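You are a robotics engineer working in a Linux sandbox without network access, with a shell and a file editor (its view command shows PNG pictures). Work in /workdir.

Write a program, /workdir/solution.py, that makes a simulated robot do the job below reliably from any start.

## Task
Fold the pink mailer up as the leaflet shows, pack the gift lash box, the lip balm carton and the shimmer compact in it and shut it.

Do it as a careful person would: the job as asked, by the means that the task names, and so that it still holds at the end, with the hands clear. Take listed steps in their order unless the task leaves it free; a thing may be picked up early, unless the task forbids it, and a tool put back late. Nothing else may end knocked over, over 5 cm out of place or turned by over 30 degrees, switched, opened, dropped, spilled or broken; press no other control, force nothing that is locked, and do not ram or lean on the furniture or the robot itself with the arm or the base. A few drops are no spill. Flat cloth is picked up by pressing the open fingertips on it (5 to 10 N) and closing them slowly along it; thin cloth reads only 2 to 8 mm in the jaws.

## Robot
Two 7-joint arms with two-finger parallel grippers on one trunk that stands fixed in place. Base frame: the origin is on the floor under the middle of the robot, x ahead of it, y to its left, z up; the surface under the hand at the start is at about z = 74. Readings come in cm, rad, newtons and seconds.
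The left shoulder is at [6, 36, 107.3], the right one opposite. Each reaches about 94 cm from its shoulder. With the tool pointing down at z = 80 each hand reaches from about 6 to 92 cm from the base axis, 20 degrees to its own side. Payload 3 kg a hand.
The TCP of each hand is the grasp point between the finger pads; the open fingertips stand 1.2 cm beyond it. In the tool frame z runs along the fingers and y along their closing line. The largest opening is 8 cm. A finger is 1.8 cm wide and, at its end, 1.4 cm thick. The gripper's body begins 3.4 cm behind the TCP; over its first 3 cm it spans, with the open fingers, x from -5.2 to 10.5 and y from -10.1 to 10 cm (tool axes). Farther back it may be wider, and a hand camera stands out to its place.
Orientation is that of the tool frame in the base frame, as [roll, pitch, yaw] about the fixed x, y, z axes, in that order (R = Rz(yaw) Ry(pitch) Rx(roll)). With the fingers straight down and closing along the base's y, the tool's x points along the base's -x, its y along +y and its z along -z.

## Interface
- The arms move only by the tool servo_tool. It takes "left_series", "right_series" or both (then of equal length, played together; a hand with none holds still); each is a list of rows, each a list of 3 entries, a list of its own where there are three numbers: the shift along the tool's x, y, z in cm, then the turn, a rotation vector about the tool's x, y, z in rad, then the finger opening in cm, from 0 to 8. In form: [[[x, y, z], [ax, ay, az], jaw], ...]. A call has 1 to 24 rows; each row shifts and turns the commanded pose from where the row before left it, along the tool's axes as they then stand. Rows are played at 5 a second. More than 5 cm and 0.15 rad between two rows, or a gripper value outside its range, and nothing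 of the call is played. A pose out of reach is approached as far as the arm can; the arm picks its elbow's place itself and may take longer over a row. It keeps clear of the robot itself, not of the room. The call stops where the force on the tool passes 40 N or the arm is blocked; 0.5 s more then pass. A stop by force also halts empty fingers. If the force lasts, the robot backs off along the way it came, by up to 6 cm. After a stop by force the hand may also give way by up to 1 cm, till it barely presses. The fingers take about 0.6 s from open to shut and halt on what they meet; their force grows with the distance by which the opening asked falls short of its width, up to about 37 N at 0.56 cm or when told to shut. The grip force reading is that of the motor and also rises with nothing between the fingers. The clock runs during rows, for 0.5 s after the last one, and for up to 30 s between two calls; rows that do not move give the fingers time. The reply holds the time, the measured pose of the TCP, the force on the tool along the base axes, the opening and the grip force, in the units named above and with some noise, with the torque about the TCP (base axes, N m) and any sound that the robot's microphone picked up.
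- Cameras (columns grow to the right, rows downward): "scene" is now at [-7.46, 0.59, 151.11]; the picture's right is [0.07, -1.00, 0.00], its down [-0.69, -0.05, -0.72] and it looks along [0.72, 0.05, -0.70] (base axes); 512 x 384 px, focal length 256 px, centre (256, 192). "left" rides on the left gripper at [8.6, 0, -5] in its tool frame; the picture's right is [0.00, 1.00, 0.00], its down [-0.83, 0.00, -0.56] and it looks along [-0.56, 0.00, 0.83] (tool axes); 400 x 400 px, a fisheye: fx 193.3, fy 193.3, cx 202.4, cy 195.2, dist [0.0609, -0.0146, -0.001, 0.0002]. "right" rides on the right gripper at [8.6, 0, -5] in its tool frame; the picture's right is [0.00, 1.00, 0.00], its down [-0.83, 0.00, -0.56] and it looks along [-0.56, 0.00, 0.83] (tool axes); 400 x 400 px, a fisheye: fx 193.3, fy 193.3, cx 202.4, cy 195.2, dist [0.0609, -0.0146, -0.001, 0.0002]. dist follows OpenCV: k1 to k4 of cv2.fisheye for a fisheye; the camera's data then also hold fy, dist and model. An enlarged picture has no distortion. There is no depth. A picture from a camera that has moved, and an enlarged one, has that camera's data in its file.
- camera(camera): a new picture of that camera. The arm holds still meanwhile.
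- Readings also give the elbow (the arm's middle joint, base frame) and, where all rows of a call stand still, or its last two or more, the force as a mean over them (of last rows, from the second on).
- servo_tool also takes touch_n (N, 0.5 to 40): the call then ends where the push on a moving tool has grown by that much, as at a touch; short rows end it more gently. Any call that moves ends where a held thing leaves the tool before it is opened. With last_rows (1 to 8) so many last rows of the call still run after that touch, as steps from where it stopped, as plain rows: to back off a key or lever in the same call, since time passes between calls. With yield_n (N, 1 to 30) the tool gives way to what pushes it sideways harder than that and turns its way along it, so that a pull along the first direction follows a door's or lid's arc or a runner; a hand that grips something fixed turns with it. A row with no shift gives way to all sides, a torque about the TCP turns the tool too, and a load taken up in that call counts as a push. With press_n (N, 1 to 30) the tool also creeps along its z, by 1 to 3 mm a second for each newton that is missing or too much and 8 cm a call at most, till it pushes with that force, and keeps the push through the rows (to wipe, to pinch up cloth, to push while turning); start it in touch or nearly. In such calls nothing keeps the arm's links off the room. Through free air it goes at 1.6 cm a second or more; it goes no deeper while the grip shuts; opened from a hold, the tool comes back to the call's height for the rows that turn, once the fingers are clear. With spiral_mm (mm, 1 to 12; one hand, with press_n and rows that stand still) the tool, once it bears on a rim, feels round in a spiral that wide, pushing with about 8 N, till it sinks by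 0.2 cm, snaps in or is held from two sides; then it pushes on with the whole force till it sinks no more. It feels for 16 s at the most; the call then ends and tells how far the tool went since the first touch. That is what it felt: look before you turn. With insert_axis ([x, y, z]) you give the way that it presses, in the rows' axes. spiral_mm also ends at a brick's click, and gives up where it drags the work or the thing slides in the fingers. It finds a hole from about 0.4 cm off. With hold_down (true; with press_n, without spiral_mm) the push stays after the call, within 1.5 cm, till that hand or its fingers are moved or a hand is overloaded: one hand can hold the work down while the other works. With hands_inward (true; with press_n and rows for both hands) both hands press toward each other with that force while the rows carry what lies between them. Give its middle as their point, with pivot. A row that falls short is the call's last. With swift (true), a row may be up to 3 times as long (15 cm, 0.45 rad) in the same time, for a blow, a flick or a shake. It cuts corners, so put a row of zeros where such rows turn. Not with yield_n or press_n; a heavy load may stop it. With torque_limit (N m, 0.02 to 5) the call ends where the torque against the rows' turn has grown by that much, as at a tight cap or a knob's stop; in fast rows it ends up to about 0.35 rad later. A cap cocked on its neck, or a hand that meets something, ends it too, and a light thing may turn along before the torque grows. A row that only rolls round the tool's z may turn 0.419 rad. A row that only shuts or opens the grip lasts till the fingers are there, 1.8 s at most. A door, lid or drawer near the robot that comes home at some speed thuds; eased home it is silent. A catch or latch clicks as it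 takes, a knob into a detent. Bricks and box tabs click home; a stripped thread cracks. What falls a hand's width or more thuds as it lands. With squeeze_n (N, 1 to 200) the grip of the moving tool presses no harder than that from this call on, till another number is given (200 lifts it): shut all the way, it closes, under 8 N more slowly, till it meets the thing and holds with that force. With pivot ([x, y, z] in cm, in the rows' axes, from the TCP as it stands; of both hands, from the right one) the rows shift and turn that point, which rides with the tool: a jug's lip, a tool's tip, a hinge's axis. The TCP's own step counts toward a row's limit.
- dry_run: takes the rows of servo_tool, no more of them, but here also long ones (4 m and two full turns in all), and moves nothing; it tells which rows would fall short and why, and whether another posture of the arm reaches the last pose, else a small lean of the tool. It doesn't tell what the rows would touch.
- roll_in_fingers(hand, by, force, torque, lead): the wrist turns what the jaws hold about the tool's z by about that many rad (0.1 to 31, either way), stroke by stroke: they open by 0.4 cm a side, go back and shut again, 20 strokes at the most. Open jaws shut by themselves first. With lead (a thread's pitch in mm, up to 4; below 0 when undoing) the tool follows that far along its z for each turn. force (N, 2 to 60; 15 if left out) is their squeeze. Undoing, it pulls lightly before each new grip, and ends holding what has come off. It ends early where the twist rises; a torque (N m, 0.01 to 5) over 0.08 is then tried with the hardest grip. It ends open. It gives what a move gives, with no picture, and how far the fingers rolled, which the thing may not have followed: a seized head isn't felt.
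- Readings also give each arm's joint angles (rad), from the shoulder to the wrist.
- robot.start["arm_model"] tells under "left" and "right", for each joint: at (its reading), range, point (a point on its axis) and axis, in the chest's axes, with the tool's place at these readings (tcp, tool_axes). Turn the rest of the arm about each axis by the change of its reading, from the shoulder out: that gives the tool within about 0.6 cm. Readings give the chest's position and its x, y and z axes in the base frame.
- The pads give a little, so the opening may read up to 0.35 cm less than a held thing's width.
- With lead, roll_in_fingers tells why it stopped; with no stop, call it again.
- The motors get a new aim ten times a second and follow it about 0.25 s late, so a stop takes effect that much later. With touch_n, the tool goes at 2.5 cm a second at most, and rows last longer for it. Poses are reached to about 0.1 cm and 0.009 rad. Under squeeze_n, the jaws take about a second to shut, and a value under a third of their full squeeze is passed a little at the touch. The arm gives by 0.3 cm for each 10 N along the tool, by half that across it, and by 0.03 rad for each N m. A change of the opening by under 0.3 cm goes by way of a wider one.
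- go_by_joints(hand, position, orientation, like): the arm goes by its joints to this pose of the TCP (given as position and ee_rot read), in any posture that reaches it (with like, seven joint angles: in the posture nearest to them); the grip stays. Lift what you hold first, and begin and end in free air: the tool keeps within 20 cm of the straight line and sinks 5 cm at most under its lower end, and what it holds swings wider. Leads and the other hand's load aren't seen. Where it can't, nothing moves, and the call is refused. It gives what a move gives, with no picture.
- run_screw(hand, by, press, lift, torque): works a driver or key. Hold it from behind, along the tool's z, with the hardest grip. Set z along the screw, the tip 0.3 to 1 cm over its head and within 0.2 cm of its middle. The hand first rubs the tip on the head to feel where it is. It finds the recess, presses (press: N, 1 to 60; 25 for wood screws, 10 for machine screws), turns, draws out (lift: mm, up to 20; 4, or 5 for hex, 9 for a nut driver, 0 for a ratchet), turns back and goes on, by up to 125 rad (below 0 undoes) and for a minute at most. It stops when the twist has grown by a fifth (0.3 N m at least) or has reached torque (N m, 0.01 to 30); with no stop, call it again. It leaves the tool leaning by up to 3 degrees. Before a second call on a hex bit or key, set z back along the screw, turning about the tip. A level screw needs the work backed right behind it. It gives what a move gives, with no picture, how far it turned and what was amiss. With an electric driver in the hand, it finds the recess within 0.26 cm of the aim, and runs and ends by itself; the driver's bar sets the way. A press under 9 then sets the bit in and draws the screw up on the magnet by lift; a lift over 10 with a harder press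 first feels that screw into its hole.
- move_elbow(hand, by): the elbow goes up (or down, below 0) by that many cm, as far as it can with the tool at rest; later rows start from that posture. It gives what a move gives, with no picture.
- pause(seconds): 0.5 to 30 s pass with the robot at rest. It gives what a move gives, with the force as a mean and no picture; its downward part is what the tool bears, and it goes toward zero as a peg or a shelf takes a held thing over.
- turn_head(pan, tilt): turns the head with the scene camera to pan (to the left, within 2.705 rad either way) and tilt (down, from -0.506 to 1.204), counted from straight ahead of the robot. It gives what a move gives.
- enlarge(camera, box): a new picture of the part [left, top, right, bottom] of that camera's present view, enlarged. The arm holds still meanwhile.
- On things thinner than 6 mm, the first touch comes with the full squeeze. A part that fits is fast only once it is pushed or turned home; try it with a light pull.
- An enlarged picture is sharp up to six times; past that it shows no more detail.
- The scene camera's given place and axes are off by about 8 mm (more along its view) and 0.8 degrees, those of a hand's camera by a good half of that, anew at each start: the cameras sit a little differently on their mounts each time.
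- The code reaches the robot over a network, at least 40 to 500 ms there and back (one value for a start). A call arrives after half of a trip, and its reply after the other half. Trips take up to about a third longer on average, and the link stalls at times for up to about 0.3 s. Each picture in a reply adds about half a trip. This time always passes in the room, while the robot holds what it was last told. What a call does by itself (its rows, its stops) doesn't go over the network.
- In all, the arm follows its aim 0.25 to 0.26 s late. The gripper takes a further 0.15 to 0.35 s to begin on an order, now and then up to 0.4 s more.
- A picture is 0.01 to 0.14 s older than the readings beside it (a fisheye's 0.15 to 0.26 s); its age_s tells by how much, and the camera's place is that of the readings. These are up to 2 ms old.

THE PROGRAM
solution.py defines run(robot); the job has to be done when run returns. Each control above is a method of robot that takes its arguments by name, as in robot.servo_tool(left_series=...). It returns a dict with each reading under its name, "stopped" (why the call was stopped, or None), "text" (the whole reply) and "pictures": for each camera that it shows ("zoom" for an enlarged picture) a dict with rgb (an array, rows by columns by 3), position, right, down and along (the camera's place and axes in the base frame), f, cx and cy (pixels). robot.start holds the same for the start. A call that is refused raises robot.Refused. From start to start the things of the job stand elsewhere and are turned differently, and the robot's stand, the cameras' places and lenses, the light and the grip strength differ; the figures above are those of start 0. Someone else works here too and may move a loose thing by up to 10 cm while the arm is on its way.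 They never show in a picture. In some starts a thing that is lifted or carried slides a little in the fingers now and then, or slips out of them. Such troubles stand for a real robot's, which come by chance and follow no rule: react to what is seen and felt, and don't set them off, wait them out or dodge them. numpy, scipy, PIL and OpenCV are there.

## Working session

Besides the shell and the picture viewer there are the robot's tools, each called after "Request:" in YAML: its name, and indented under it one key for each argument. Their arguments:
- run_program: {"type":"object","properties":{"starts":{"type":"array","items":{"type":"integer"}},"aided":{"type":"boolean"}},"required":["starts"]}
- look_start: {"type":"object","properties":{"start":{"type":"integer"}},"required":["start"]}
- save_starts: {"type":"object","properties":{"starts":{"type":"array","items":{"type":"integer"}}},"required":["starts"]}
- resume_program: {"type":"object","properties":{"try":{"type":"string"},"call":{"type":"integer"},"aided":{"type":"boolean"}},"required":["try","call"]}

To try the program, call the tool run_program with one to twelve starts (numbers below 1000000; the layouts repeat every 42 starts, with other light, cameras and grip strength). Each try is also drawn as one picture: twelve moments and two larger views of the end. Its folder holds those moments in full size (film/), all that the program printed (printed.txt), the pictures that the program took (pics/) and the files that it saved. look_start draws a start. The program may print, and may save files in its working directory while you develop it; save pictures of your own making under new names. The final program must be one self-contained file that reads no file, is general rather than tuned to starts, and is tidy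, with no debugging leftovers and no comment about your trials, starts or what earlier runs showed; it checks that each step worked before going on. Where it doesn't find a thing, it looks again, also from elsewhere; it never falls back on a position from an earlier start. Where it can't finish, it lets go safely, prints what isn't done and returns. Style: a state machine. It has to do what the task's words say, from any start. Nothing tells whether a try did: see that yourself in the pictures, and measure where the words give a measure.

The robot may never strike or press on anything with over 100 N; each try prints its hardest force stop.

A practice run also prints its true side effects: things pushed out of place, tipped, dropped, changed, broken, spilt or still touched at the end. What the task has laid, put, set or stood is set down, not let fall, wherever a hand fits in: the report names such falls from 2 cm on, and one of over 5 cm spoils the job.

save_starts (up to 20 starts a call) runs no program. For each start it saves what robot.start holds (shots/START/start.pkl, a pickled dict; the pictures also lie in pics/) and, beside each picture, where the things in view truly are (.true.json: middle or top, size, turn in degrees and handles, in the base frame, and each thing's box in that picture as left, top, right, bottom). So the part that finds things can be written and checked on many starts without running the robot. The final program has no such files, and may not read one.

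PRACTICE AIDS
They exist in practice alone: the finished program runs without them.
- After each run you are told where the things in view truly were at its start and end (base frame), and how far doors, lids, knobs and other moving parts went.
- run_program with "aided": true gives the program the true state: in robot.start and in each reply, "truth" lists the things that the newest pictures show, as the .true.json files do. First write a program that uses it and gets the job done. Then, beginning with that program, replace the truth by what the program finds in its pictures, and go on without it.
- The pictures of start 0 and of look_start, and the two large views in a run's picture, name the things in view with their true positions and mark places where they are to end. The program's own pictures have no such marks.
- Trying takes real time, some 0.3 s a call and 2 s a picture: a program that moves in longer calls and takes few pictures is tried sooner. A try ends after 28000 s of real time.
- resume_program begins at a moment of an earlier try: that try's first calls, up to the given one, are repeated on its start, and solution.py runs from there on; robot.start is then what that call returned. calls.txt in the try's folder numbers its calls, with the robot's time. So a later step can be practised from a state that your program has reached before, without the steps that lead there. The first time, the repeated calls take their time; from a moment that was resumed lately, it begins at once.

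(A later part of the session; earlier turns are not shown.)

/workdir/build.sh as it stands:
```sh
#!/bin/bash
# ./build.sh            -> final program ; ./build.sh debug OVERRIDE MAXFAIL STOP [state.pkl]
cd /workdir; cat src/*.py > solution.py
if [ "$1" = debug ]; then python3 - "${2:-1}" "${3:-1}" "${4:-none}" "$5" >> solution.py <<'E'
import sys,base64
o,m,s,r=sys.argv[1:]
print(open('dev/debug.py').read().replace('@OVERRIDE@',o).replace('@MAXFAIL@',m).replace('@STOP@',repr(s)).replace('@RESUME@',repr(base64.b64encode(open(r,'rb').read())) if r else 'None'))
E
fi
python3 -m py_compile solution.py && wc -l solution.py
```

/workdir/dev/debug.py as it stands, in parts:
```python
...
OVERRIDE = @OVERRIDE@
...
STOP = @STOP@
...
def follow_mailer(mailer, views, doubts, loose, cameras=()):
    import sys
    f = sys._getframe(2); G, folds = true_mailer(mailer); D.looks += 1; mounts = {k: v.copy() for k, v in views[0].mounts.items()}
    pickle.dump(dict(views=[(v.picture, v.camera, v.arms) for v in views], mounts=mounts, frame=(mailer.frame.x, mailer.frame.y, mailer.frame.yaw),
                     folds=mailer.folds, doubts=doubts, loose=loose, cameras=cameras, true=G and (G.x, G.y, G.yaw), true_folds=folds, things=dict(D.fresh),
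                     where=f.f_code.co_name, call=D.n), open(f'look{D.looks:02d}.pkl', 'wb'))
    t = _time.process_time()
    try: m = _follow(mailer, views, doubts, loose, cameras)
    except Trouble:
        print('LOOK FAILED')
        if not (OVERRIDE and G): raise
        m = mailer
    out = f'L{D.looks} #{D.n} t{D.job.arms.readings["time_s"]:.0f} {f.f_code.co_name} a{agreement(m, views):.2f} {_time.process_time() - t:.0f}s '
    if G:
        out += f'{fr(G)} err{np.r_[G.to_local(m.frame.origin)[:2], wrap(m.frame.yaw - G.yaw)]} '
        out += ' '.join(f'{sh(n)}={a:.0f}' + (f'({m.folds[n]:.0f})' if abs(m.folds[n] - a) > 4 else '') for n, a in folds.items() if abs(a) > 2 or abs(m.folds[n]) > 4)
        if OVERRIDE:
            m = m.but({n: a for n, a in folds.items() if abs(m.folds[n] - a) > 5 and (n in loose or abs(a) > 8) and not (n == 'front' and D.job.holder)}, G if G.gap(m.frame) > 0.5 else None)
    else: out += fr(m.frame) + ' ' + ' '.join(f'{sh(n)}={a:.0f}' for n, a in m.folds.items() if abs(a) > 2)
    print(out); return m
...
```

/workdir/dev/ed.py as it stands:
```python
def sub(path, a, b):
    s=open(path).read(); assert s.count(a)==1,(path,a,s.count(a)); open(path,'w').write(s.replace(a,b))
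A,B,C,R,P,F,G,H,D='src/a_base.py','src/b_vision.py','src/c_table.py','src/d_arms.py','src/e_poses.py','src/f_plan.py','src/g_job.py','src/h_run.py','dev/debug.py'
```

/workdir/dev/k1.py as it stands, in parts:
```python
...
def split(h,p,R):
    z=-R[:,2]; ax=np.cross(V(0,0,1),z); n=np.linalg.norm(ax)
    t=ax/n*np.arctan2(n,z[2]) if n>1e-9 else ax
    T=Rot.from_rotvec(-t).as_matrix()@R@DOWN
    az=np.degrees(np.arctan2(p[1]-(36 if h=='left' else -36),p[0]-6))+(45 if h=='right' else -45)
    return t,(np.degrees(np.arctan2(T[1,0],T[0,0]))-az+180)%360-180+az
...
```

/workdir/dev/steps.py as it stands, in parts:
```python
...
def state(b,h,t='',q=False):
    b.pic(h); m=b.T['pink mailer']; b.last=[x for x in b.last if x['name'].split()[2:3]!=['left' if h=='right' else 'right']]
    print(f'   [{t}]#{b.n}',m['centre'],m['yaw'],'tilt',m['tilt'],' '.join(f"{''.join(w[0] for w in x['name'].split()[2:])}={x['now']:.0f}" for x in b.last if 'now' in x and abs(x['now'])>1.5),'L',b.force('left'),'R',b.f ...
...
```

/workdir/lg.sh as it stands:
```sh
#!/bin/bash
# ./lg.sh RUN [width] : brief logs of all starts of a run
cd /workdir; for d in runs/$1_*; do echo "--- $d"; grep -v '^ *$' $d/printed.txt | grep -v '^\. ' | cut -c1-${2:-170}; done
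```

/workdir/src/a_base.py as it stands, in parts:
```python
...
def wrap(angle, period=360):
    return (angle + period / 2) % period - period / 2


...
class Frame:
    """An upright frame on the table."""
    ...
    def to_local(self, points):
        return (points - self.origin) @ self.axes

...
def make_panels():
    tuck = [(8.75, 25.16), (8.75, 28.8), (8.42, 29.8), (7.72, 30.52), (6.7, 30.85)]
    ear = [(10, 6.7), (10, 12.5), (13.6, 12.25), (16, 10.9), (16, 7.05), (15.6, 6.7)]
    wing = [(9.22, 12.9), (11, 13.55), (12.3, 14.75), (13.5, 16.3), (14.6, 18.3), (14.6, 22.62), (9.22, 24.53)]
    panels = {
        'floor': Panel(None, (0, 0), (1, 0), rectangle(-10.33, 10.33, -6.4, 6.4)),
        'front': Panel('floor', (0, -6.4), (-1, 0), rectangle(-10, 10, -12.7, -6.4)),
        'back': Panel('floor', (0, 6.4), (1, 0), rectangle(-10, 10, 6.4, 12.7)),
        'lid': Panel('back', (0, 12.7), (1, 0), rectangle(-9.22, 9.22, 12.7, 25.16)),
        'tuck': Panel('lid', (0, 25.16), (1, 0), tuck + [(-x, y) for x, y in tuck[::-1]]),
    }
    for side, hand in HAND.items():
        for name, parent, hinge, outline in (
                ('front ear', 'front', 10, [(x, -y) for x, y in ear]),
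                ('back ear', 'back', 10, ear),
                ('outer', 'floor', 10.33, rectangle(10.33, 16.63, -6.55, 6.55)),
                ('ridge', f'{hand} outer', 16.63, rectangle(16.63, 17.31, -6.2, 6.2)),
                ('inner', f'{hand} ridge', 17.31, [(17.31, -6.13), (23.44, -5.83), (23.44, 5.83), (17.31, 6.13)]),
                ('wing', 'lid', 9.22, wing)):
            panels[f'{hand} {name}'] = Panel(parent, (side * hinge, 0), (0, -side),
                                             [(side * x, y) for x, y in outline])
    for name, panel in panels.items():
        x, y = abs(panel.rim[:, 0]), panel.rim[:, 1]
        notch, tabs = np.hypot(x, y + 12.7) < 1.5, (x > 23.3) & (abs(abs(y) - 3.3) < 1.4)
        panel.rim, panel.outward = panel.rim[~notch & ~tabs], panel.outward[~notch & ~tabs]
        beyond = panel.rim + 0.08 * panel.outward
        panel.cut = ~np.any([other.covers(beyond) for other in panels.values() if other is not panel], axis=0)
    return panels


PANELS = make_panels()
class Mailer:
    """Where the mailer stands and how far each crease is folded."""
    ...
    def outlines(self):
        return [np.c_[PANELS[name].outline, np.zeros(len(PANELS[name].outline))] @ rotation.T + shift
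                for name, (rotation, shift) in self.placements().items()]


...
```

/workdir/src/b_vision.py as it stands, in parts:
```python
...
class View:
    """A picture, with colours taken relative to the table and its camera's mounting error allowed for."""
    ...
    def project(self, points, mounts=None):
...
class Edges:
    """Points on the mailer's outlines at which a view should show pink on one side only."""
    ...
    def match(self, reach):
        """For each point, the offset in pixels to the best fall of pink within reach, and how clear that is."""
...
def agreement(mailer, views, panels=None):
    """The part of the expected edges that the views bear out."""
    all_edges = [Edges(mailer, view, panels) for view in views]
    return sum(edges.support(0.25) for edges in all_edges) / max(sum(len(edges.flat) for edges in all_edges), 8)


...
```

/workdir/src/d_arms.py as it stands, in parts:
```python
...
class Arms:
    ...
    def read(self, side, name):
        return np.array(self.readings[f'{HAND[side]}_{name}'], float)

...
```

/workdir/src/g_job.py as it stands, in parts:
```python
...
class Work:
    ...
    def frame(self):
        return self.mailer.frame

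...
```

```bash
cd /workdir && ./lg.sh 055 190
```

```text
--- runs/055_start1
== survey [] #0 t0
! #13 survey:1188 r e[ 0.09 -0.39 -0.3 ] 0d F[-0.  0. -0.] w8.01/0 q[-0.2 -0.6 -0.2  2.7 -0.2  1.  -0.3]
   survey (56.0,10.0,-85.6) [-0.    0.05 -0.07] edge 32.5 (69.9,-25.0,171.4) (61.2,-23.9,169.8) (52.4,-22.8,3.9)
== fold_front [] #16 t26
L1 #25 t47 fold_front a0.58 1s (55.9,10.0,-85.5) err[-0.01  0.07 -0.05] 
L2 #50 t98 fold_front a0.89 1s (55.9,10.0,-85.0) err[-0.05  0.06 -0.16] 
== fold_back [] #50 t98
! #61 let_go:1125 r e[ 0.75 -0.04 -0.56] 0d F[-0. -0.  0.] w5.96/0 q[ 1.3  0.5 -0.1  2.  -1.   0.7  0.5]
L3 #65 t130 square_up a0.86 1s (47.0,23.9,-89.8) err[ 0.01  0.05 -0.05] fr=52
L4 #97 t202 fold_back a0.85 2s (46.6,23.4,-89.0) err[-0.01  0.01  0.21] lw=11 ba=140 lbe=-8(0) li=12 rbe=-8(0) fr=52
L5 #108 t240 fold_back a0.88 1s (46.2,23.2,-85.3) err[0.04 0.06 0.16] lbe=-24
== fold_ears [-1] #108 t240
L6 #120 t263 present a0.68 1s (52.1,22.0,-90.0) err[0.03 0.09 0.02] fr=87 ba=86 rbe=-24
L7 #125 t270 look_at_ears a0.70 2s (52.1,22.0,-90.0) err[0.03 0.07 0.06] fr=87 ba=86 rbe=-24
L8 #141 t321 look_at_ears a0.64 1s (52.1,22.0,-90.0) err[0.01 0.07 0.03] fr=87 ba=81 rbe=-24 lfe=88(-2)
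== fold_ears [1] #141 t321
! #147 let_go:1125 r e[ 1.65  0.06 -1.44] 0d F[ 0. -0.  0.] w2.96/0 q[ 0.6  0.6  0.4  1.9 -0.4  0.7 -0.3]
L9 #153 t342 look_at_ears a0.75 2s (52.3,22.0,-90.0) err[0.01 0.12 0.23] lfe=88 fr=87 lbe=82 ba=81
L10 #169 t392 look_at_ears a0.70 2s (52.3,22.0,-90.0) err[-0.01  0.1   0.18] lfe=88 fr=87 lbe=82 ba=78 rfe=87(-1)
== fold_side [1] #169 t392
L11 #173 t392 look_at_ears a0.70 2s (52.3,22.0,-90.0) err[-0.01  0.1   0.15] lfe=88 fr=87 lbe=82 ba=79 rfe=87(-2)
! #188 press:1423 r e[0.31 0.13 1.89] 1d F[-2. -4. 34.] w0.91/30 q[ 1.1  0.8 -0.3  1.7  0.4  0.6  0.6]
  #189 heard: click, click
L12 #197 t462 look_at_side a0.69 1s (52.3,22.0,-90.0) err[-0.01  0.18  0.23] lfe=88(93) fr=86 lbe=82 ba=85 rfe=90(85) ri=90(100)
== fold_side [-1] #197 t462
L13 #207 t479 look_at_ears a0.68 2s (52.6,22.1,-89.8) err[-0.04  0.12  0.25] rfe=90 fr=86 ri=90(100) rr=89(82) ro=90 rbe=90 ba=85 lfe=88(-1)
  #220 heard: click, click
L14 #228 t534 look_at_side a0.69 2s (52.5,22.0,-90.0) err[-0.05  0.15 -0.06] rfe=90 fr=86 ri=91 rr=88 ro=90 rbe=90 ba=86 lfe=90 li=89(99)
== pack ['gift lash box'] #228 t534
L15 #235 t545 pack a0.81 1s (51.1,22.0,-89.5) err[ 0.01  0.13 -0.04] rr=88 lr=90(82) rfe=90 ro=90 lfe=90 lo=90 ri=91 li=89(100) rbe=90
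   lies [-5.14  0.01  1.1 ] -90.0
== pack ['lip balm carton'] #252 t581
L16 #256 t582 pack a0.82 1s (51.1,22.0,-89.5) err[0.03 0.14 0.05] rr=88 ro=90 ri=91 rfe=90 rbe=90 lr=90 lfe=90 lo=90 li=89
   lies [5.24 0.11 1.1 ] -89.0
== pack ['shimmer compact'] #273 t618
L17 #277 t619 pack a0.82 1s (51.1,22.0,-89.5) err[0.04 0.14 0.12] rr=88 ro=90 ri=91 rbe=90 rfe=90 lr=90 lfe=90 lo=90 li=89
   lies [ 0.02 -0.14  1.1 ] -112.0
== fold_tuck [] #293 t651
L18 #298 t655 fold_tuck a0.82 1s (51.1,22.0,-89.5) err[-0.    0.15 -0.03] rr=88 lr=90 rfe=90 lfe=90 ro=90 lo=90 ri=91 li=89 lbe=90
L19 #313 t690 fold_tuck a0.85 1s (51.4,22.0,-89.3) err[ 0.07  0.14 -0.06] lfe=90 fr=87 li=89 lr=90 lo=90 lbe=90 ba=86 rfe=90
== fold_wing [1] #313 t690
L20 #328 t720 fold_wing a0.79 1s (51.3,22.0,-89.3) err[-0.04  0.18 -0.23] lfe=90 fr=87 li=90 lr=90 lo=90 lbe=90 ba=88 rfe=90 ri=91
== fold_wing [-1] #328 t720
L21 #349 t768 fold_wing a0.76 1s (51.7,22.0,-90.0) err[-0.06  0.11  0.41] fr=88 rfe=90 ri=92 rr=87 ro=90 rbe=90 ba=89 rw=95 lfe=90 li=90
== shut [] #349 t768
L22 #356 t778 shut a0.81 1s (51.6,22.0,-89.7) err[-0.02  0.14  0.03] rw=95 rr=87 lr=89 lw=96 rfe=90 lfe=90 ro=90 lo=90 ri=92 li=90 rbe=90
L23 #375 t837 shut a0.82 2s (51.6,22.0,-89.7) err[-0.06  0.14  0.04] rr=87 lr=89 rfe=90 lfe=90 ro=90 lo=90 ri=92 li=90 rw=95 lw=96 rbe=90
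The mailer is packed and shut.
--- runs/055_start12
== survey [] #0 t0
   survey (53.1,27.4,-148.8) [ 0.02  0.   -0.03] edge 27.5 (61.0,-14.2,46.1) (54.4,-20.2,46.0) (47.8,-26.2,-4.4)
== fold_front [] #17 t28
L1 #26 t48 fold_front a0.65 1s (53.1,27.4,-148.7) err[ 0.01  0.01 -0.03] 
  #34 STOP stopped in row 7 (right hand): the force on the tool passed its limit at 40 N (the readings are from after the
Could not fold up the front wall: a move was stopped (stopped in row 7 (right hand): the force on the tool passed its limit at 40 N (the readings are from after the stop); the commanded pose
== recover [] #34 t62
! #35 free_hands:1161 r e[0.37 0.17 1.05] 0d F[ 0. -0. -0.] w8.01/0 q[ 0.9  1.1 -0.1  1.1  0.9  0.9 -1.9]
L2 #47 t87 recover a0.88 2s (53.2,27.3,-148.6) err[ 0.   -0.   -0.07] 
== fold_front [] #47 t87
L3 #56 t108 fold_front a0.66 1s (53.2,27.3,-148.6) err[-0.01  0.03 -0.17] 
L4 #80 t155 fold_front a0.81 1s (53.2,27.1,-149.0) err[ 0.02  0.02 -0.12] fr=52
== fold_back [] #80 t155
! #94 withdraw:1085 l e[ 0.19 -0.06 -0.53] 1d F[-1. -0.  0.] w7.96/0 q[ 0.9 -0.6 -1.4  2.7 -0.9  0.8 -0.2]
L5 #98 t201 square_up a0.88 1s (49.1,24.1,-90.6) err[ 0.02 -0.   -0.12] 
L6 #130 t271 fold_back a0.80 2s (48.6,23.6,-90.5) err[-0.07  0.09  0.23] lw=10 ba=139 lbe=-7(0) li=13 rbe=-7(0) fr=52
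L7 #141 t308 fold_back a0.88 2s (48.0,23.4,-87.8) err[ 0.04 -0.01 -0.04] lbe=-19
== fold_ears [-1] #141 t308
L8 #153 t329 present a0.69 1s (52.1,21.9,-89.5) err[ 0.04  0.06 -0.22] fr=87 ba=85 rbe=-19 li=2
L9 #158 t335 look_at_ears a0.70 2s (52.1,21.9,-89.5) err[ 0.03  0.04 -0.2 ] fr=87 ba=85 rbe=-19(-23) li=2
L10 #174 t384 look_at_ears a0.65 1s (52.1,21.9,-89.7) err[ 0.03  0.08 -0.21] fr=87 ba=82 rbe=-19 lfe=88(-1) li=2
== fold_ears [1] #174 t384
! #180 let_go:1125 r e[ 1.71 -0.   -1.29] 0d F[-0. -0.  0.] w2.96/0 q[ 0.5  0.6  0.5  1.9 -0.4  0.7 -0.3]
L11 #190 t415 present a0.70 1s (52.0,23.9,-90.0) err[-0.02  0.08 -0.02] lfe=88 fr=87 lbe=84 ba=82 li=2
L12 #194 t418 look_at_ears a0.70 2s (52.0,23.9,-90.0) err[-0.03  0.07 -0.02] lfe=88 fr=87 lbe=84 ba=82 li=2
L13 #210 t466 look_at_ears a0.67 1s (52.0,23.9,-90.0) err[-0.02  0.08 -0.01] lfe=87 fr=87 lbe=84 ba=76 rfe=88(-1)
== fold_side [1] #210 t466
L14 #214 t466 look_at_ears a0.67 1s (52.0,23.9,-90.0) err[-0.02  0.04 -0.13] lfe=87 fr=87 lbe=84 ba=76 rfe=88(-1)
  #228 STOP stopped in row 4 (right hand): the held thing left the tool; the commanded pose is now the measured one
  #232 heard: click, click
! #235 stand_front:1114 l e[ 0.26 -0.06  0.42] 1d F[ 0.  1. -0.] w0.23/43 q[ 0.   0.2  0.1  2.7 -0.2  0.1 -1.3]
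L15 #239 t534 look_at_side a0.56 1s (52.3,23.9,-90.0) err[0.05 0.13 0.19] lfe=87(104) fr=84 lbe=83 ba=85 rfe=90 ri=92(105)
== fold_side [-1] #239 t534
L16 #252 t557 present a0.63 1s (52.1,15.2,-90.0) err[0.09 0.36 0.38] rfe=90 fr=84 ri=93(100) ro=90 rr=87(82) rbe=90 ba=85 lfe=87
L17 #255 t557 look_at_ears a0.61 2s (52.1,15.2,-90.0) err[0.09 0.36 0.4 ] rfe=90 fr=84 ri=93 ro=90 rr=87(82) rbe=90 ba=85 lfe=87(-1)
  #273 heard: click, click
! #273 press:1423 l e[0.6  0.1  1.44] 1d F[-4.  4. 34.] w0.95/14 q[ 0.3  0.4 -0.1  2.5  0.1  0.2  0.2]
L18 #280 t621 look_at_side a0.62 2s (52.0,15.2,-90.0) err[-0.11  0.21 -0.48] rfe=90 fr=87 ri=93 ro=90 rr=87(82) rbe=90 ba=86 lfe=90 li=90(99)
== pack ['gift lash box'] #280 t621
L19 #287 t631 pack a0.75 1s (52.0,15.2,-90.0) err[ 0.    0.05 -0.22] rr=87(82) lr=90(82) rfe=90 ro=90 lfe=90 lo=90 ri=93 li=90(100)
   lies [-5.04  0.13  1.1 ] 90.0
== pack ['lip balm carton'] #303 t664
L20 #307 t664 pack a0.79 1s (52.0,15.2,-90.0) err[-0.    0.05 -0.24] rr=87(82) ro=90 ri=93 rfe=90 lr=90 rbe=90 lfe=90 lo=90
   lies [ 5.27 -0.13  1.1 ] 90.0
== pack ['shimmer compact'] #322 t694
L21 #326 t695 pack a0.80 1s (52.0,15.2,-90.0) err[ 0.01  0.05 -0.13] rr=87(82) ro=90 ri=93 rfe=90 rbe=90 lr=90 lfe=90 lo=90
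   lies [-0.04 -0.05  1.1 ] -60.0
== fold_tuck [] #342 t727
L22 #347 t730 fold_tuck a0.80 1s (52.0,15.2,-90.0) err[-0.02  0.06 -0.31] rr=87(82) lr=90 rfe=90 lfe=90 ro=90 lo=90 ri=93 li=90
L23 #364 t764 fold_tuck a0.61 1s (52.4,15.2,-90.5) err[-0.06 -0.1   0.32] lfe=90 fr=87 li=90 lr=90 lo=90 lbe=90 ba=86 rfe=90 li=2
== fold_wing [1] #364 t764
L24 #379 t793 fold_wing a0.68 1s (52.1,15.0,-90.5) err[-0.05  0.   -0.08] lfe=90 fr=87 li=90 lr=89 lo=90 lbe=90 ba=88 rfe=90 ri=93
== fold_wing [-1] #379 t793
L25 #401 t839 fold_wing a0.72 1s (52.1,15.0,-90.3) err[-0.02  0.04  0.16] fr=87 rfe=90 ri=94 rr=85 ro=90 rbe=90 ba=88 rw=96 lfe=90 li=91
== shut [] #401 t839
L26 #408 t848 shut a0.71 1s (52.1,15.0,-90.3) err[-0.06  0.08 -0.38] lr=88 rr=85 lw=94 rw=96 lfe=90 rfe=90 lo=90 ro=90 ri=94 li=91
L27 #426 t901 shut a0.80 2s (52.1,15.0,-90.3) err[-0.04  0.05 -0.18] rr=85 lr=88 rfe=90 lfe=90 ro=90 lo=90 ri=94 rw=96 li=91 lw=94
The mailer is packed and shut.
--- runs/055_start16
== survey [] #0 t0
   survey (40.1,17.2,-67.3) [ 0.08 -0.03  0.01] edge 22.5 (50.7,-18.1,64.4) (46.8,-26.0,64.6) (42.9,-33.9,4.3)
== fold_front [] #17 t26
L1 #25 t44 fold_front a0.57 1s (40.1,17.3,-67.3) err[ 0.05 -0.04 -0.07] 
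L2 #49 t88 fold_front a0.85 1s (40.3,17.4,-66.7) err[ 0.08 -0.02 -0.05] fr=53
== fold_back [] #49 t88
L3 #64 t116 square_up a0.87 1s (43.2,19.2,-90.0) err[ 0.07 -0.05  0.09] 
L4 #94 t182 fold_back a0.80 2s (42.7,18.5,-89.5) err[ 0.03 -0.05  0.45] lw=11 ba=140 lbe=-8(0) li=12 rbe=-8(0) fr=52
L5 #105 t218 fold_back a0.88 2s (42.2,18.1,-85.0) err[ 0.05  0.02 -0.06] lbe=-25
== fold_ears [-1] #105 t218
L6 #117 t239 present a0.68 1s (52.0,22.1,-89.5) err[ 0.06  0.   -0.17] fr=87 ba=87 rbe=-25
L7 #122 t245 look_at_ears a0.70 2s (52.0,22.1,-89.8) err[0.05 0.   0.07] fr=87 ba=86 rbe=-25(-29)
L8 #138 t294 look_at_ears a0.63 2s (52.0,22.1,-90.0) err[0.04 0.02 0.02] fr=87 ba=82 rbe=-25 lfe=87(-2)
== fold_ears [1] #138 t294
! #144 let_go:1125 r e[ 0.89 -0.07 -0.84] 0d F[-0.  1. -0.] w2.99/0 q[ 0.5  0.6  0.5  1.9 -0.4  0.7 -0.3]
L9 #154 t324 present a0.71 1s (52.1,25.1,-90.0) err[0.08 0.05 0.24] lfe=87 fr=87 lbe=84 ba=83
L10 #158 t327 look_at_ears a0.71 2s (52.1,25.1,-90.0) err[0.08 0.06 0.22] lfe=87 fr=87 lbe=84 ba=83
L11 #174 t373 look_at_ears a0.67 1s (52.1,25.1,-90.0) err[0.08 0.03 0.12] lfe=87 fr=87 lbe=84 ba=78 rfe=86(-1)
== fold_side [1] #174 t373
L12 #178 t373 look_at_ears a0.67 2s (52.1,25.1,-90.0) err[0.09 0.03 0.11] lfe=87 fr=87 lbe=84 ba=78 rfe=86(-1)
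  #193 heard: click, click
L13 #200 t435 look_at_side a0.61 1s (52.1,25.0,-90.0) err[0.01 0.05 0.05] lfe=87(94) fr=87 lbe=84 ba=84 rfe=90(85) ri=92(99)
== fold_side [-1] #200 t435
L14 #213 t458 present a0.73 1s (52.1,15.0,-90.0) err[-0.01  0.07 -0.02] rfe=90 fr=87 ri=92(100) rr=87(82) ro=90 rbe=90 ba=84 lfe=87
L15 #216 t458 look_at_ears a0.71 2s (52.1,15.0,-90.0) err[ 0.01  0.08 -0.05] rfe=90 fr=87 ri=92 rr=87(82) ro=90 rbe=90 ba=84 lfe=87(-1)
  #234 heard: click, click
L16 #241 t519 look_at_side a0.70 2s (52.0,15.0,-90.0) err[-0.02  0.01 -0.  ] rfe=90 fr=87 ri=93 rr=86(82) ro=90 rbe=90 ba=86 lfe=90 li=90(99)
== pack ['gift lash box'] #241 t519
L17 #248 t528 pack a0.80 1s (50.7,15.0,-89.4) err[0.07 0.02 0.11] rr=86(82) lr=90(82) rfe=90 lfe=90 lo=90 ro=90 ri=93 li=90(100) lbe=90
   lies [-5.17  0.03  1.1 ] 91.0
== pack ['lip balm carton'] #264 t557
L18 #268 t558 pack a0.81 1s (50.7,15.0,-89.4) err[0.08 0.02 0.11] rr=86(82) ro=90 lr=90 ri=93 rbe=90 rfe=90 lfe=90 lo=90
   lies [ 5.32 -0.08  1.1 ] 91.0
== pack ['shimmer compact'] #283 t584
L19 #287 t585 pack a0.82 1s (50.7,15.0,-89.4) err[0.08 0.01 0.13] rr=86(82) ro=90 lr=90 ri=93 rbe=90 rfe=90 lfe=90 lo=90
   lies [ 0.02 -0.01  1.1 ] -28.0
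== fold_tuck [] #303 t613
L20 #308 t616 fold_tuck a0.79 1s (50.7,15.0,-89.4) err[0.07 0.03 0.1 ] lr=90 rr=86(82) rfe=90 lfe=90 lo=90 ro=90 li=90 ri=93 lbe=90
L21 #324 t648 fold_tuck a0.74 1s (50.8,15.0,-89.3) err[ 0.19 -0.14  0.61] lfe=90 fr=87 li=90 lr=90 lo=90 lbe=90 ba=86 rfe=90
== fold_wing [1] #324 t648
L22 #339 t675 fold_wing a0.67 1s (50.8,14.9,-89.5) err[ 0.11  0.06 -0.37] lfe=90 fr=87 li=90 lr=90 lo=90 lbe=90 ba=90 rfe=90 ri=93
== fold_wing [-1] #339 t675
L23 #362 t722 fold_wing a0.73 2s (50.9,14.9,-90.0) err[-0.01  0.08  0.01] fr=87 rfe=90 ri=94 rr=85 ro=90 rbe=90 ba=90 rw=95 lfe=90 li=90 li=-1
== shut [] #362 t722
L24 #369 t732 shut a0.79 1s (50.9,14.8,-90.0) err[0.04 0.02 0.07] rw=95 lw=96 rr=85 lr=89 lfe=90 rfe=90 lo=90 ro=90 ri=94 li=90 lbe=90
L25 #387 t784 shut a0.81 2s (50.8,14.8,-90.0) err[-0.01  0.1   0.04] rr=85 lr=89 rfe=90 lfe=90 ro=90 lo=90 ri=94 li=90 lw=95 rw=95 rbe=90
The mailer is packed and shut.
--- runs/055_start7
== survey [] #0 t0
   survey (51.6,6.1,-105.5) [ 0.06 -0.03 -0.11] edge 27.5 (49.8,-43.6,86.2) (50.1,-34.9,82.8) (50.2,-26.0,-9.7)
== fold_front [] #17 t28
L1 #26 t47 fold_front a0.67 1s (51.7,6.2,-105.5) err[ 0.05 -0.04 -0.03] 
L2 #49 t96 fold_front a0.86 1s (51.8,6.2,-105.9) err[ 0.07 -0.04 -0.24] fr=53
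== fold_back [] #49 t96
! #60 let_go:1125 r e[ 0.83  0.12 -0.58] 0d F[-0.  0.  0.] w6.01/0 q[ 1.2  0.5  0.   2.  -1.   0.7  0.5]
L3 #64 t126 square_up a0.86 1s (47.3,24.1,-90.2) err[-0.   -0.02  0.01] fr=53
L4 #94 t196 fold_back a0.77 2s (46.6,23.7,-89.2) err[-0.04 -0.11  0.23] lw=11 ba=140 lbe=-8(0) li=12 rbe=-8(0) fr=53
L5 #106 t235 fold_back a0.87 1s (45.8,23.5,-84.7) err[0.02 0.01 0.11] lbe=-24
== fold_ears [-1] #106 t235
L6 #118 t258 present a0.67 1s (52.1,22.0,-90.0) err[0.06 0.05 0.1 ] fr=87 ba=86 rbe=-24(-30)
L7 #123 t265 look_at_ears a0.68 2s (52.1,22.0,-90.0) err[0.07 0.03 0.11] fr=87 ba=86 rbe=-24(-30)
L8 #139 t318 look_at_ears a0.64 2s (52.0,21.9,-90.0) err[0.01 0.02 0.12] fr=87 ba=81 rbe=-24(-29) lfe=88(-2)
== fold_ears [1] #139 t318
! #145 let_go:1125 r e[ 1.68  0.11 -1.43] 0d F[ 0. -0.  0.] w2.99/0 q[ 0.6  0.6  0.4  1.9 -0.3  0.7 -0.4]
L9 #150 t338 look_at_ears a0.77 2s (52.1,22.0,-89.5) err[ 0.02  0.04 -0.27] lfe=88 fr=87 lbe=83 ba=82
L10 #165 t385 look_at_ears a0.78 2s (52.1,21.9,-89.5) err[-0.    0.03 -0.29] lfe=88(93) fr=87 lbe=83 ba=76 rfe=86
== fold_side [1] #165 t385
L11 #169 t385 look_at_ears a0.77 2s (52.1,21.9,-89.5) err[-0.01  0.03 -0.28] lfe=88(92) fr=87 lbe=83 ba=76 rfe=86
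! #185 press:1423 r e[0.33 0.11 1.71] 1d F[-1. -5. 33.] w0.90/15 q[ 1.1  0.8 -0.3  1.7  0.3  0.6  0.6]
  #186 heard: click, click
L12 #194 t458 look_at_side a0.68 1s (52.1,21.9,-90.0) err[-0.06  0.05  0.24] lfe=88(93) fr=87 lbe=83 ba=85 rfe=90(84) ri=91(100)
== fold_side [-1] #194 t458
L13 #204 t476 look_at_ears a0.68 2s (52.1,21.9,-89.5) err[ 0.01 -0.   -0.29] rfe=90 fr=87 ri=91(100) rr=88(82) ro=90 rbe=90 ba=85 lfe=88(-1)
  #220 heard: click, click
L14 #227 t538 look_at_side a0.66 2s (52.2,21.9,-90.0) err[-0.02  0.03 -0.22] rfe=90 fr=87 ri=92 rr=88 ro=90 rbe=90 ba=86 lfe=90 li=90(99)
== pack ['gift lash box'] #227 t538
L15 #234 t548 pack a0.77 1s (52.2,21.9,-90.0) err[-0.01  0.04  0.08] lr=90(82) rr=88 lfe=90 rfe=90 lo=90 ro=90 li=90(100) ri=92 lbe=90
   lies [-5.19 -0.13  1.1 ] -91.0
== pack ['lip balm carton'] #251 t582
L16 #255 t583 pack a0.80 1s (52.2,21.9,-90.0) err[-0.01  0.02  0.04] rr=88 ro=90 lr=90 ri=92 rbe=90 rfe=90 lfe=90 lo=90 li=90
   lies [ 5.31 -0.22  1.1 ] -89.0
== pack ['shimmer compact'] #270 t612
L17 #274 t613 pack a0.80 1s (52.2,21.8,-89.7) err[ 0.02  0.04 -0.08] rr=88 ro=90 ri=92 rbe=90 rfe=90 lr=90 lfe=90 lo=90 li=90
! #278 pick_up:1466 r e[ 0.3  -0.07 -0.37] 1d F[ 1.  0. -0.] w7.42/0 q[ 0.1  0.1  0.1  2.5 -0.   0.6  0. ]
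   lies [-0.02 -0.11  1.1 ] 166.0
== fold_tuck [] #289 t644
L18 #294 t647 fold_tuck a0.80 1s (52.2,21.8,-89.7) err[-0.02  0.05 -0.18] rr=88 lr=90 rfe=90 lfe=90 ro=90 lo=90 ri=92 li=90 rbe=90
L19 #310 t680 fold_tuck a0.71 1s (52.3,21.8,-90.0) err[ 0.18 -0.15 -0.24] lfe=90 fr=87 li=90 lr=90 lo=90 lbe=90 ba=86 rfe=90
== fold_wing [1] #310 t680
L20 #327 t713 fold_wing a0.77 1s (52.3,21.8,-90.0) err[-0.03  0.03  0.09] lfe=90 fr=87 li=90 lr=90 lo=90 lbe=90 ba=89 rfe=90 ri=92
== fold_wing [-1] #327 t713
L21 #348 t760 fold_wing a0.71 1s (52.5,21.8,-90.0) err[-0.04 -0.02 -0.08] fr=88 rfe=90 ri=93 rr=86 ro=90 rbe=90 ba=90 rw=96 lfe=90 li=90 li=-1
== shut [] #348 t760
L22 #355 t770 shut a0.69 1s (52.4,21.7,-89.7) err[-0.01  0.03  0.13] rw=96 rr=86 lw=94 lr=89 rfe=90 ro=90 lfe=90 lo=90 ri=93 li=90 rbe=90
L23 #374 t826 shut a0.80 1s (52.4,21.7,-89.7) err[-0.07  0.04  0.07] rr=86 lr=89 rfe=90 lfe=90 ro=90 lo=90 ri=93 rw=96 li=90 lw=94 rbe=90
The mailer is packed and shut.
```

```bash
cd /workdir
cat > dev/lk.py <<'EOF'
"""offline access to recorded looks"""
import glob,pickle,sys,os
for f in sorted(glob.glob('src/*.py')): exec(compile(open(f).read(),f,'exec'))
np.set_printoptions(precision=2,suppress=True,linewidth=200)
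def load(f):
    d=pickle.load(open(f,'rb')); d['V']=[]
    for pic,cam,arms in d['views']: d['V'].append(View(pic,cam,d['mounts'],arms))
    d['m']=Mailer(Frame(*d['frame']),d['folds']); return d
def draw(v,m=None,size=520,edges=False):
    img=np.clip(v.rgb,0,255).astype(np.uint8); k=size/img.shape[1]; img=cv2.resize(img,None,fx=k,fy=k,interpolation=cv2.INTER_CUBIC)
    if m is not None:
        if edges:
            E=Edges(m,v); o,c=E.match(0.35)
            for p,cl,fr in zip(E.pixels,c,E.free): cv2.circle(img,tuple(np.int32((p+.5)*k).tolist()),1,(0,255,0) if cl>.5 else (0,0,255),-1)
        else:
            for o in m.outlines():
                pts=np.vstack([np.linspace(a,b,6) for a,b in zip(o,np.roll(o,-1,0))]); cv2.polylines(img,[np.int32((v.project(pts)+.5)*k)],True,(0,255,0),1)
    out=np.zeros((size,size,3),np.uint8); out[:img.shape[0]]=img[:size]; return out
def save(rows,path='/tmp/m.png'): cv2.imwrite(path,np.vstack([np.hstack(r) for r in rows])[...,::-1])
def sh(name): return ''.join(w[0] for w in name.split()) if ' ' in name else name[:2]
EOF
python3 - <<'EOF'
exec(open('dev/lk.py').read())
save([[draw(v,None,480) for v in load(f'runs/055_start1/look{n:02d}.pkl')['V']] for n in (7,8,10)])
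EOF
```

```text
(no output)
```

View /tmp/m.png

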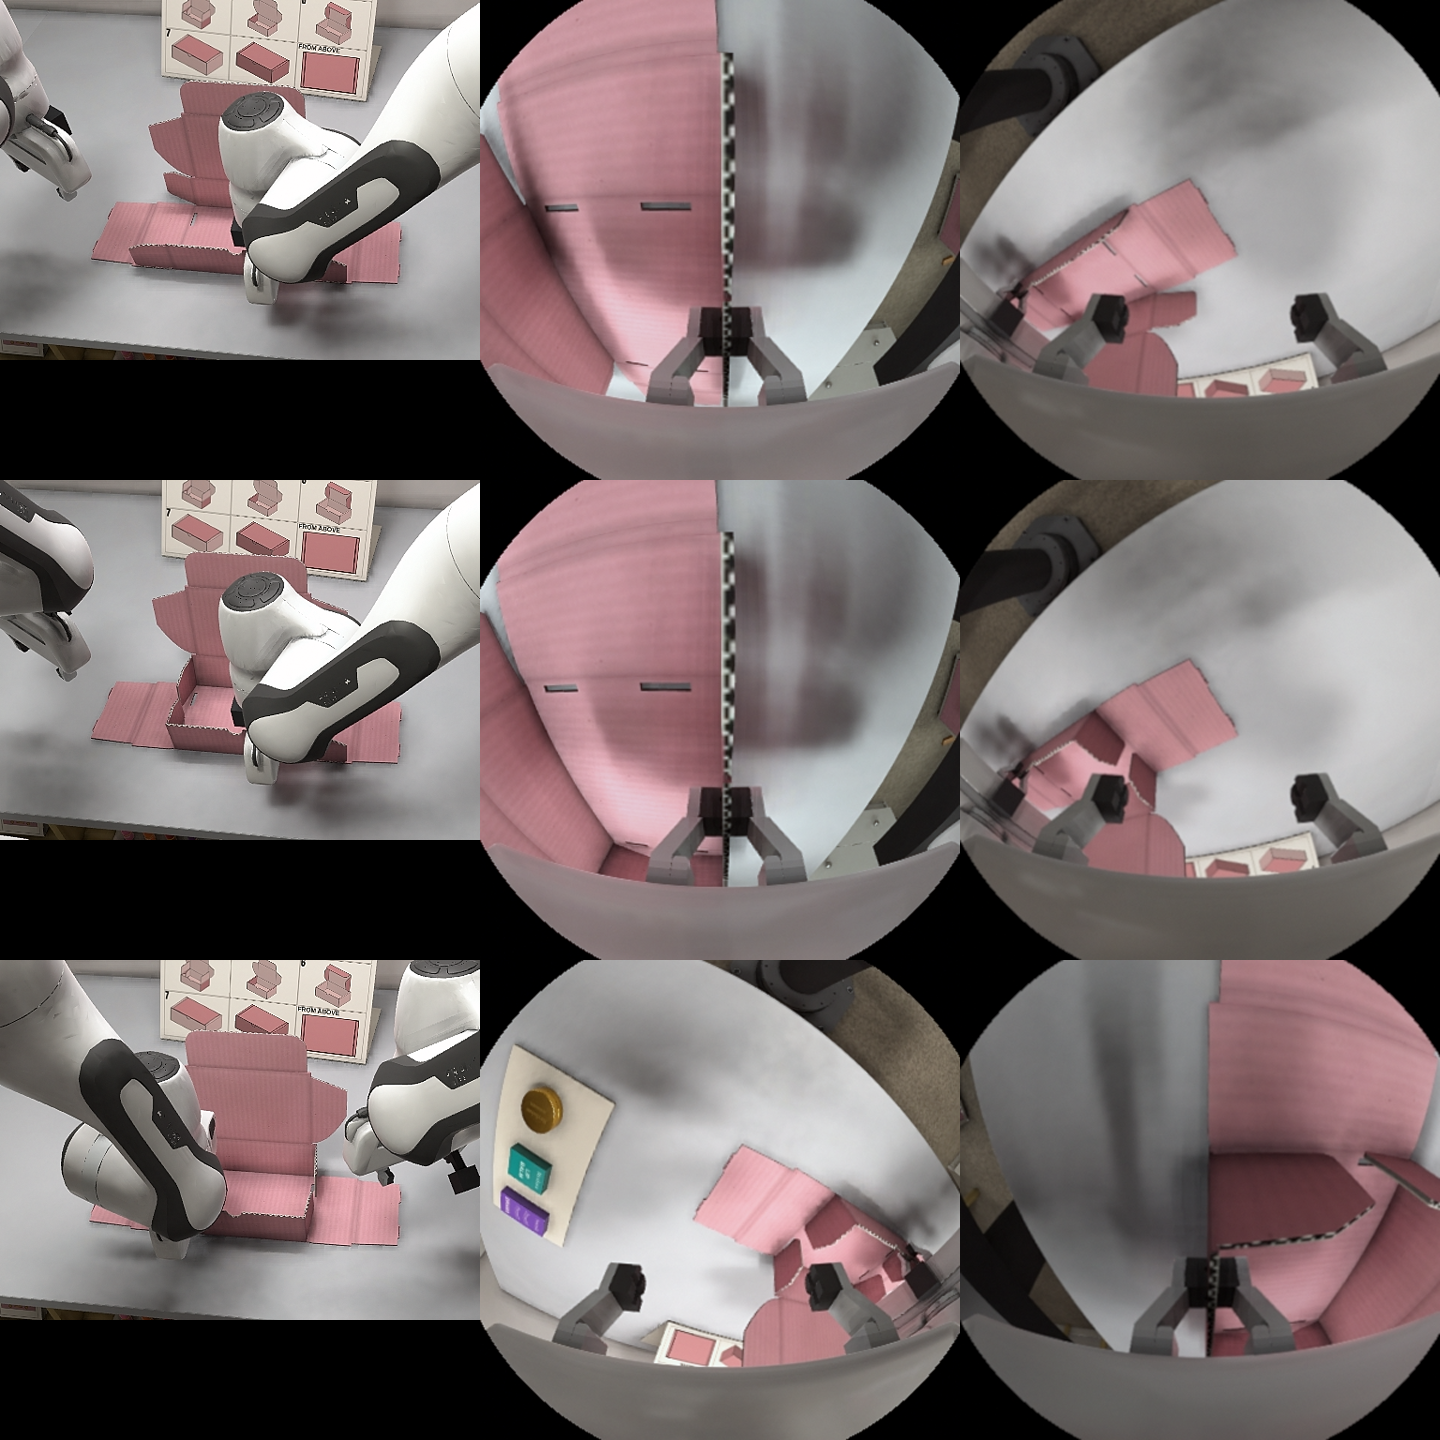

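View /workdir/runs/055_start12/film.png

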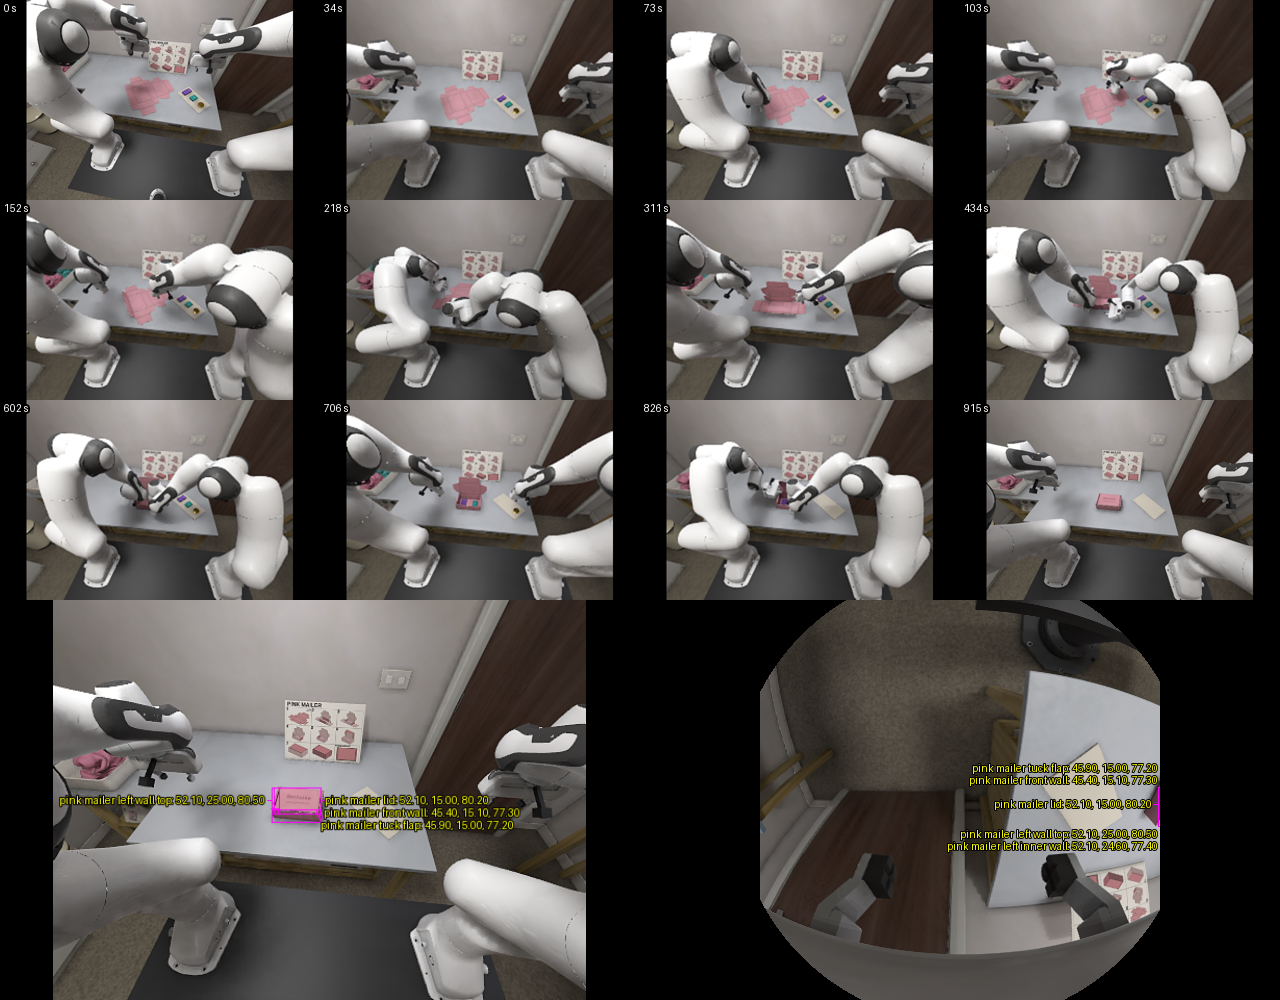

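```bash
cd /workdir && python3 - <<'EOF'
exec(open('dev/ed.py').read())
sub(A,"""        notch, tabs = np.hypot(x, y + 12.7) < 1.5, (x > 23.3) & (abs(abs(y) - 3.3) < 1.4)
        panel.rim, panel.outward = panel.rim[~notch & ~tabs], panel.outward[~notch & ~tabs]
""","""        notch, tabs = np.hypot(x, y + 12.7) < 1.5, (x > 23.3) & (abs(abs(y) - 3.3) < 1.4)
        plain = ~notch & ~tabs & ((abs(y) > 7.1) | ('ear' not in name))
        panel.rim, panel.outward = panel.rim[plain], panel.outward[plain]
""")
EOF
cat > dev/ev.py <<'EOF'
"""python3 dev/ev.py 'runs/055_*' [where-regex] : re-run recorded looks, print errors"""
exec(open('dev/lk.py').read())
from multiprocessing import Pool
def one(f):
    d=load(f)
    if len(sys.argv)>2 and not re.search(sys.argv[2],d['where']): return
    if not d['true']: return
    try: m=follow_mailer(d['m'],d['V'],d['doubts'],d['loose'],d['cameras'])
    except Trouble: return f+' FAILED'
    G=Frame(*d['true']); e=np.r_[G.to_local(m.frame.origin)[:2],wrap(m.frame.yaw-G.yaw)]; T=d['true_folds']; dn=[n for c in d['doubts'] for n in c[0]]
    return f[5:].replace('_start',' s').replace('/look',' L')[:-4]+f' {d["where"]} a{agreement(m,d["V"]):.2f} '+(f'{e} ' if abs(e[:2]).max()>.2 or abs(e[2])>.6 else '')+' '.join(f'{sh(n)}={T.get(n,np.nan):.0f}({m.folds[n]:.0f})' for n in PANELS if n in dn or (n in d['loose'] and n in T and abs(T[n]-m.folds[n])>4))
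with Pool(2) as p:
    for r in p.map(one,sorted(glob.glob(sys.argv[1]+'/look*.pkl'))):
        if r: print(r)
EOF
time python3 dev/ev.py 'runs/055_*'
```

```text
055 s1 L01 fold_front a0.63 
055 s1 L02 fold_front a0.93 fr=nan(53)
055 s1 L03 square_up a0.90 fr=52(52)
055 s1 L04 fold_back a0.85 ba=140(139)
055 s1 L05 fold_back a0.88 ba=nan(91) rbe=nan(-23) lbe=-24(-24)
055 s1 L06 present a0.68 
055 s1 L07 look_at_ears a0.69 lfe=nan(-5) lbe=nan(-24)
055 s1 L08 look_at_ears a0.67 lfe=88(91) lbe=nan(83)
055 s1 L09 look_at_ears a0.77 rfe=-0(95) rbe=nan(-22)
055 s1 L10 look_at_ears a0.73 rfe=87(93) rbe=nan(82)
055 s1 L11 look_at_ears a0.72 rfe=87(85) rbe=nan(82)
055 s1 L12 look_at_side a0.70 ro=nan(87) rr=nan(87) ri=90(100) lfe=88(93)
055 s1 L13 look_at_ears a0.70 lfe=88(89) lbe=nan(83)
055 s1 L14 look_at_side a0.69 lo=nan(90) lr=nan(79) li=89(99)
055 s1 L15 pack a0.81 
055 s1 L16 pack a0.82 
055 s1 L17 pack a0.82 
055 s1 L18 fold_tuck a0.82 tu=nan(1)
055 s1 L19 fold_tuck a0.85 tu=nan(47)
055 s1 L20 fold_wing a0.79 rw=nan(94)
055 s1 L21 fold_wing a0.76 lw=nan(98)
055 s1 L22 shut a0.81 
055 s1 L23 shut a0.82 li=nan(87)
055 s12 L01 fold_front a0.67 
055 s12 L02 recover a0.92 fr=-0(0) ba=0(-0)
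055 s12 L03 fold_front a0.69 
055 s12 L04 fold_front a0.84 fr=52(52)
055 s12 L05 square_up a0.92 fr=nan(52)
055 s12 L06 fold_back a0.82 ba=139(139)
055 s12 L07 fold_back a0.89 ba=nan(90) rbe=nan(-17) lbe=-19(-19)
055 s12 L08 present a0.69 
055 s12 L09 look_at_ears a0.71 lfe=nan(-7) lbe=nan(-19)
055 s12 L10 look_at_ears a0.67 rbe=-19(-23) lfe=88(90) lbe=nan(84)
055 s12 L11 present a0.69 
055 s12 L12 look_at_ears a0.71 rfe=-0(95) rbe=nan(-19)
055 s12 L13 look_at_ears a0.70 rfe=88(95) rbe=nan(80)
055 s12 L14 look_at_ears a0.70 rfe=88(95) rbe=nan(79)
055 s12 L15 look_at_side a0.55 ro=nan(87) rr=nan(81) ri=92(105) lfe=87(104)
055 s12 L16 present a0.63 [0.08 0.36 0.38] 
055 s12 L17 look_at_ears a0.63 [0.09 0.35 0.38] lfe=87(84) lbe=nan(82)
055 s12 L18 look_at_side a0.62 [-0.11  0.21 -0.49] lo=nan(89) lr=nan(78) li=90(99)
055 s12 L19 pack a0.75 
055 s12 L20 pack a0.79 
055 s12 L21 pack a0.80 
055 s12 L22 fold_tuck a0.80 tu=nan(1)
055 s12 L23 fold_tuck a0.61 tu=nan(68)
055 s12 L24 fold_wing a0.68 rw=nan(95)
055 s12 L25 fold_wing a0.72 lw=nan(96)
055 s12 L26 shut a0.71 
055 s12 L27 shut a0.80 li=nan(85)
055 s16 L01 fold_front a0.60 
055 s16 L02 fold_front a0.90 fr=53(53)
055 s16 L03 square_up a0.92 fr=nan(53)
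055 s16 L04 fold_back a0.80 ba=140(139)
055 s16 L05 fold_back a0.88 ba=nan(92) rbe=nan(-25) lbe=-25(-25)
055 s16 L06 present a0.69 
055 s16 L07 look_at_ears a0.70 lfe=nan(-1) lbe=nan(-25)
055 s16 L08 look_at_ears a0.66 rbe=-25(-29) lfe=87(90) lbe=nan(84)
055 s16 L09 present a0.70 
055 s16 L10 look_at_ears a0.73 rfe=0(95) rbe=nan(-24)
055 s16 L11 look_at_ears a0.69 rfe=86(84) rbe=nan(80)
055 s16 L12 look_at_ears a0.68 rfe=86(84) rbe=nan(79)
055 s16 L13 look_at_side a0.61 rfe=90(85) ro=nan(87) rr=nan(87) ri=92(99) lfe=87(94)
055 s16 L14 present a0.73 
055 s16 L15 look_at_ears a0.73 lfe=87(89) lbe=nan(85)
055 s16 L16 look_at_side a0.70 lo=nan(90) lr=nan(80) li=90(99)
055 s16 L17 pack a0.80 
055 s16 L18 pack a0.81 
055 s16 L19 pack a0.82 
055 s16 L20 fold_tuck a0.79 tu=nan(1)
055 s16 L21 fold_tuck a0.74 [ 0.19 -0.14  0.61] tu=nan(45)
055 s16 L22 fold_wing a0.67 rw=nan(96)
055 s16 L23 fold_wing a0.73 lw=nan(97)
055 s16 L24 shut a0.79 
055 s16 L25 shut a0.81 li=nan(86)
055 s7 L01 fold_front a0.71 
055 s7 L02 fold_front a0.92 fr=53(53)
055 s7 L03 square_up a0.90 fr=53(53)
055 s7 L04 fold_back a0.77 ba=140(138)
055 s7 L05 fold_back a0.87 ba=nan(92) rbe=nan(-26) lbe=-24(-24)
055 s7 L06 present a0.67 
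055 s7 L07 look_at_ears a0.70 lfe=nan(-6) lbe=nan(-25)
055 s7 L08 look_at_ears a0.66 lfe=88(-8) lbe=nan(83)
055 s7 L09 look_at_ears a0.76 rfe=-0(-2) rbe=nan(-26)
055 s7 L10 look_at_ears a0.78 rfe=86(85) rbe=nan(82) lfe=88(93)
055 s7 L11 look_at_ears a0.77 rfe=86(85) rbe=nan(82) lfe=88(93)
055 s7 L12 look_at_side a0.67 rfe=90(84) ro=nan(87) rr=nan(80) ri=91(100) lfe=88(93)
055 s7 L13 look_at_ears a0.70 lfe=88(90) lbe=nan(83)
055 s7 L14 look_at_side a0.66 lo=nan(90) lr=nan(80) li=90(99)
055 s7 L15 pack a0.77 
055 s7 L16 pack a0.80 
055 s7 L17 pack a0.80 
055 s7 L18 fold_tuck a0.80 tu=nan(2)
055 s7 L19 fold_tuck a0.71 tu=nan(63)
055 s7 L20 fold_wing a0.77 rw=nan(95)
055 s7 L21 fold_wing a0.71 lw=nan(96)
055 s7 L22 shut a0.69 
055 s7 L23 shut a0.80 li=nan(86)
real	1m31.627s
user	2m8.807s
sys	0m0.885s
```

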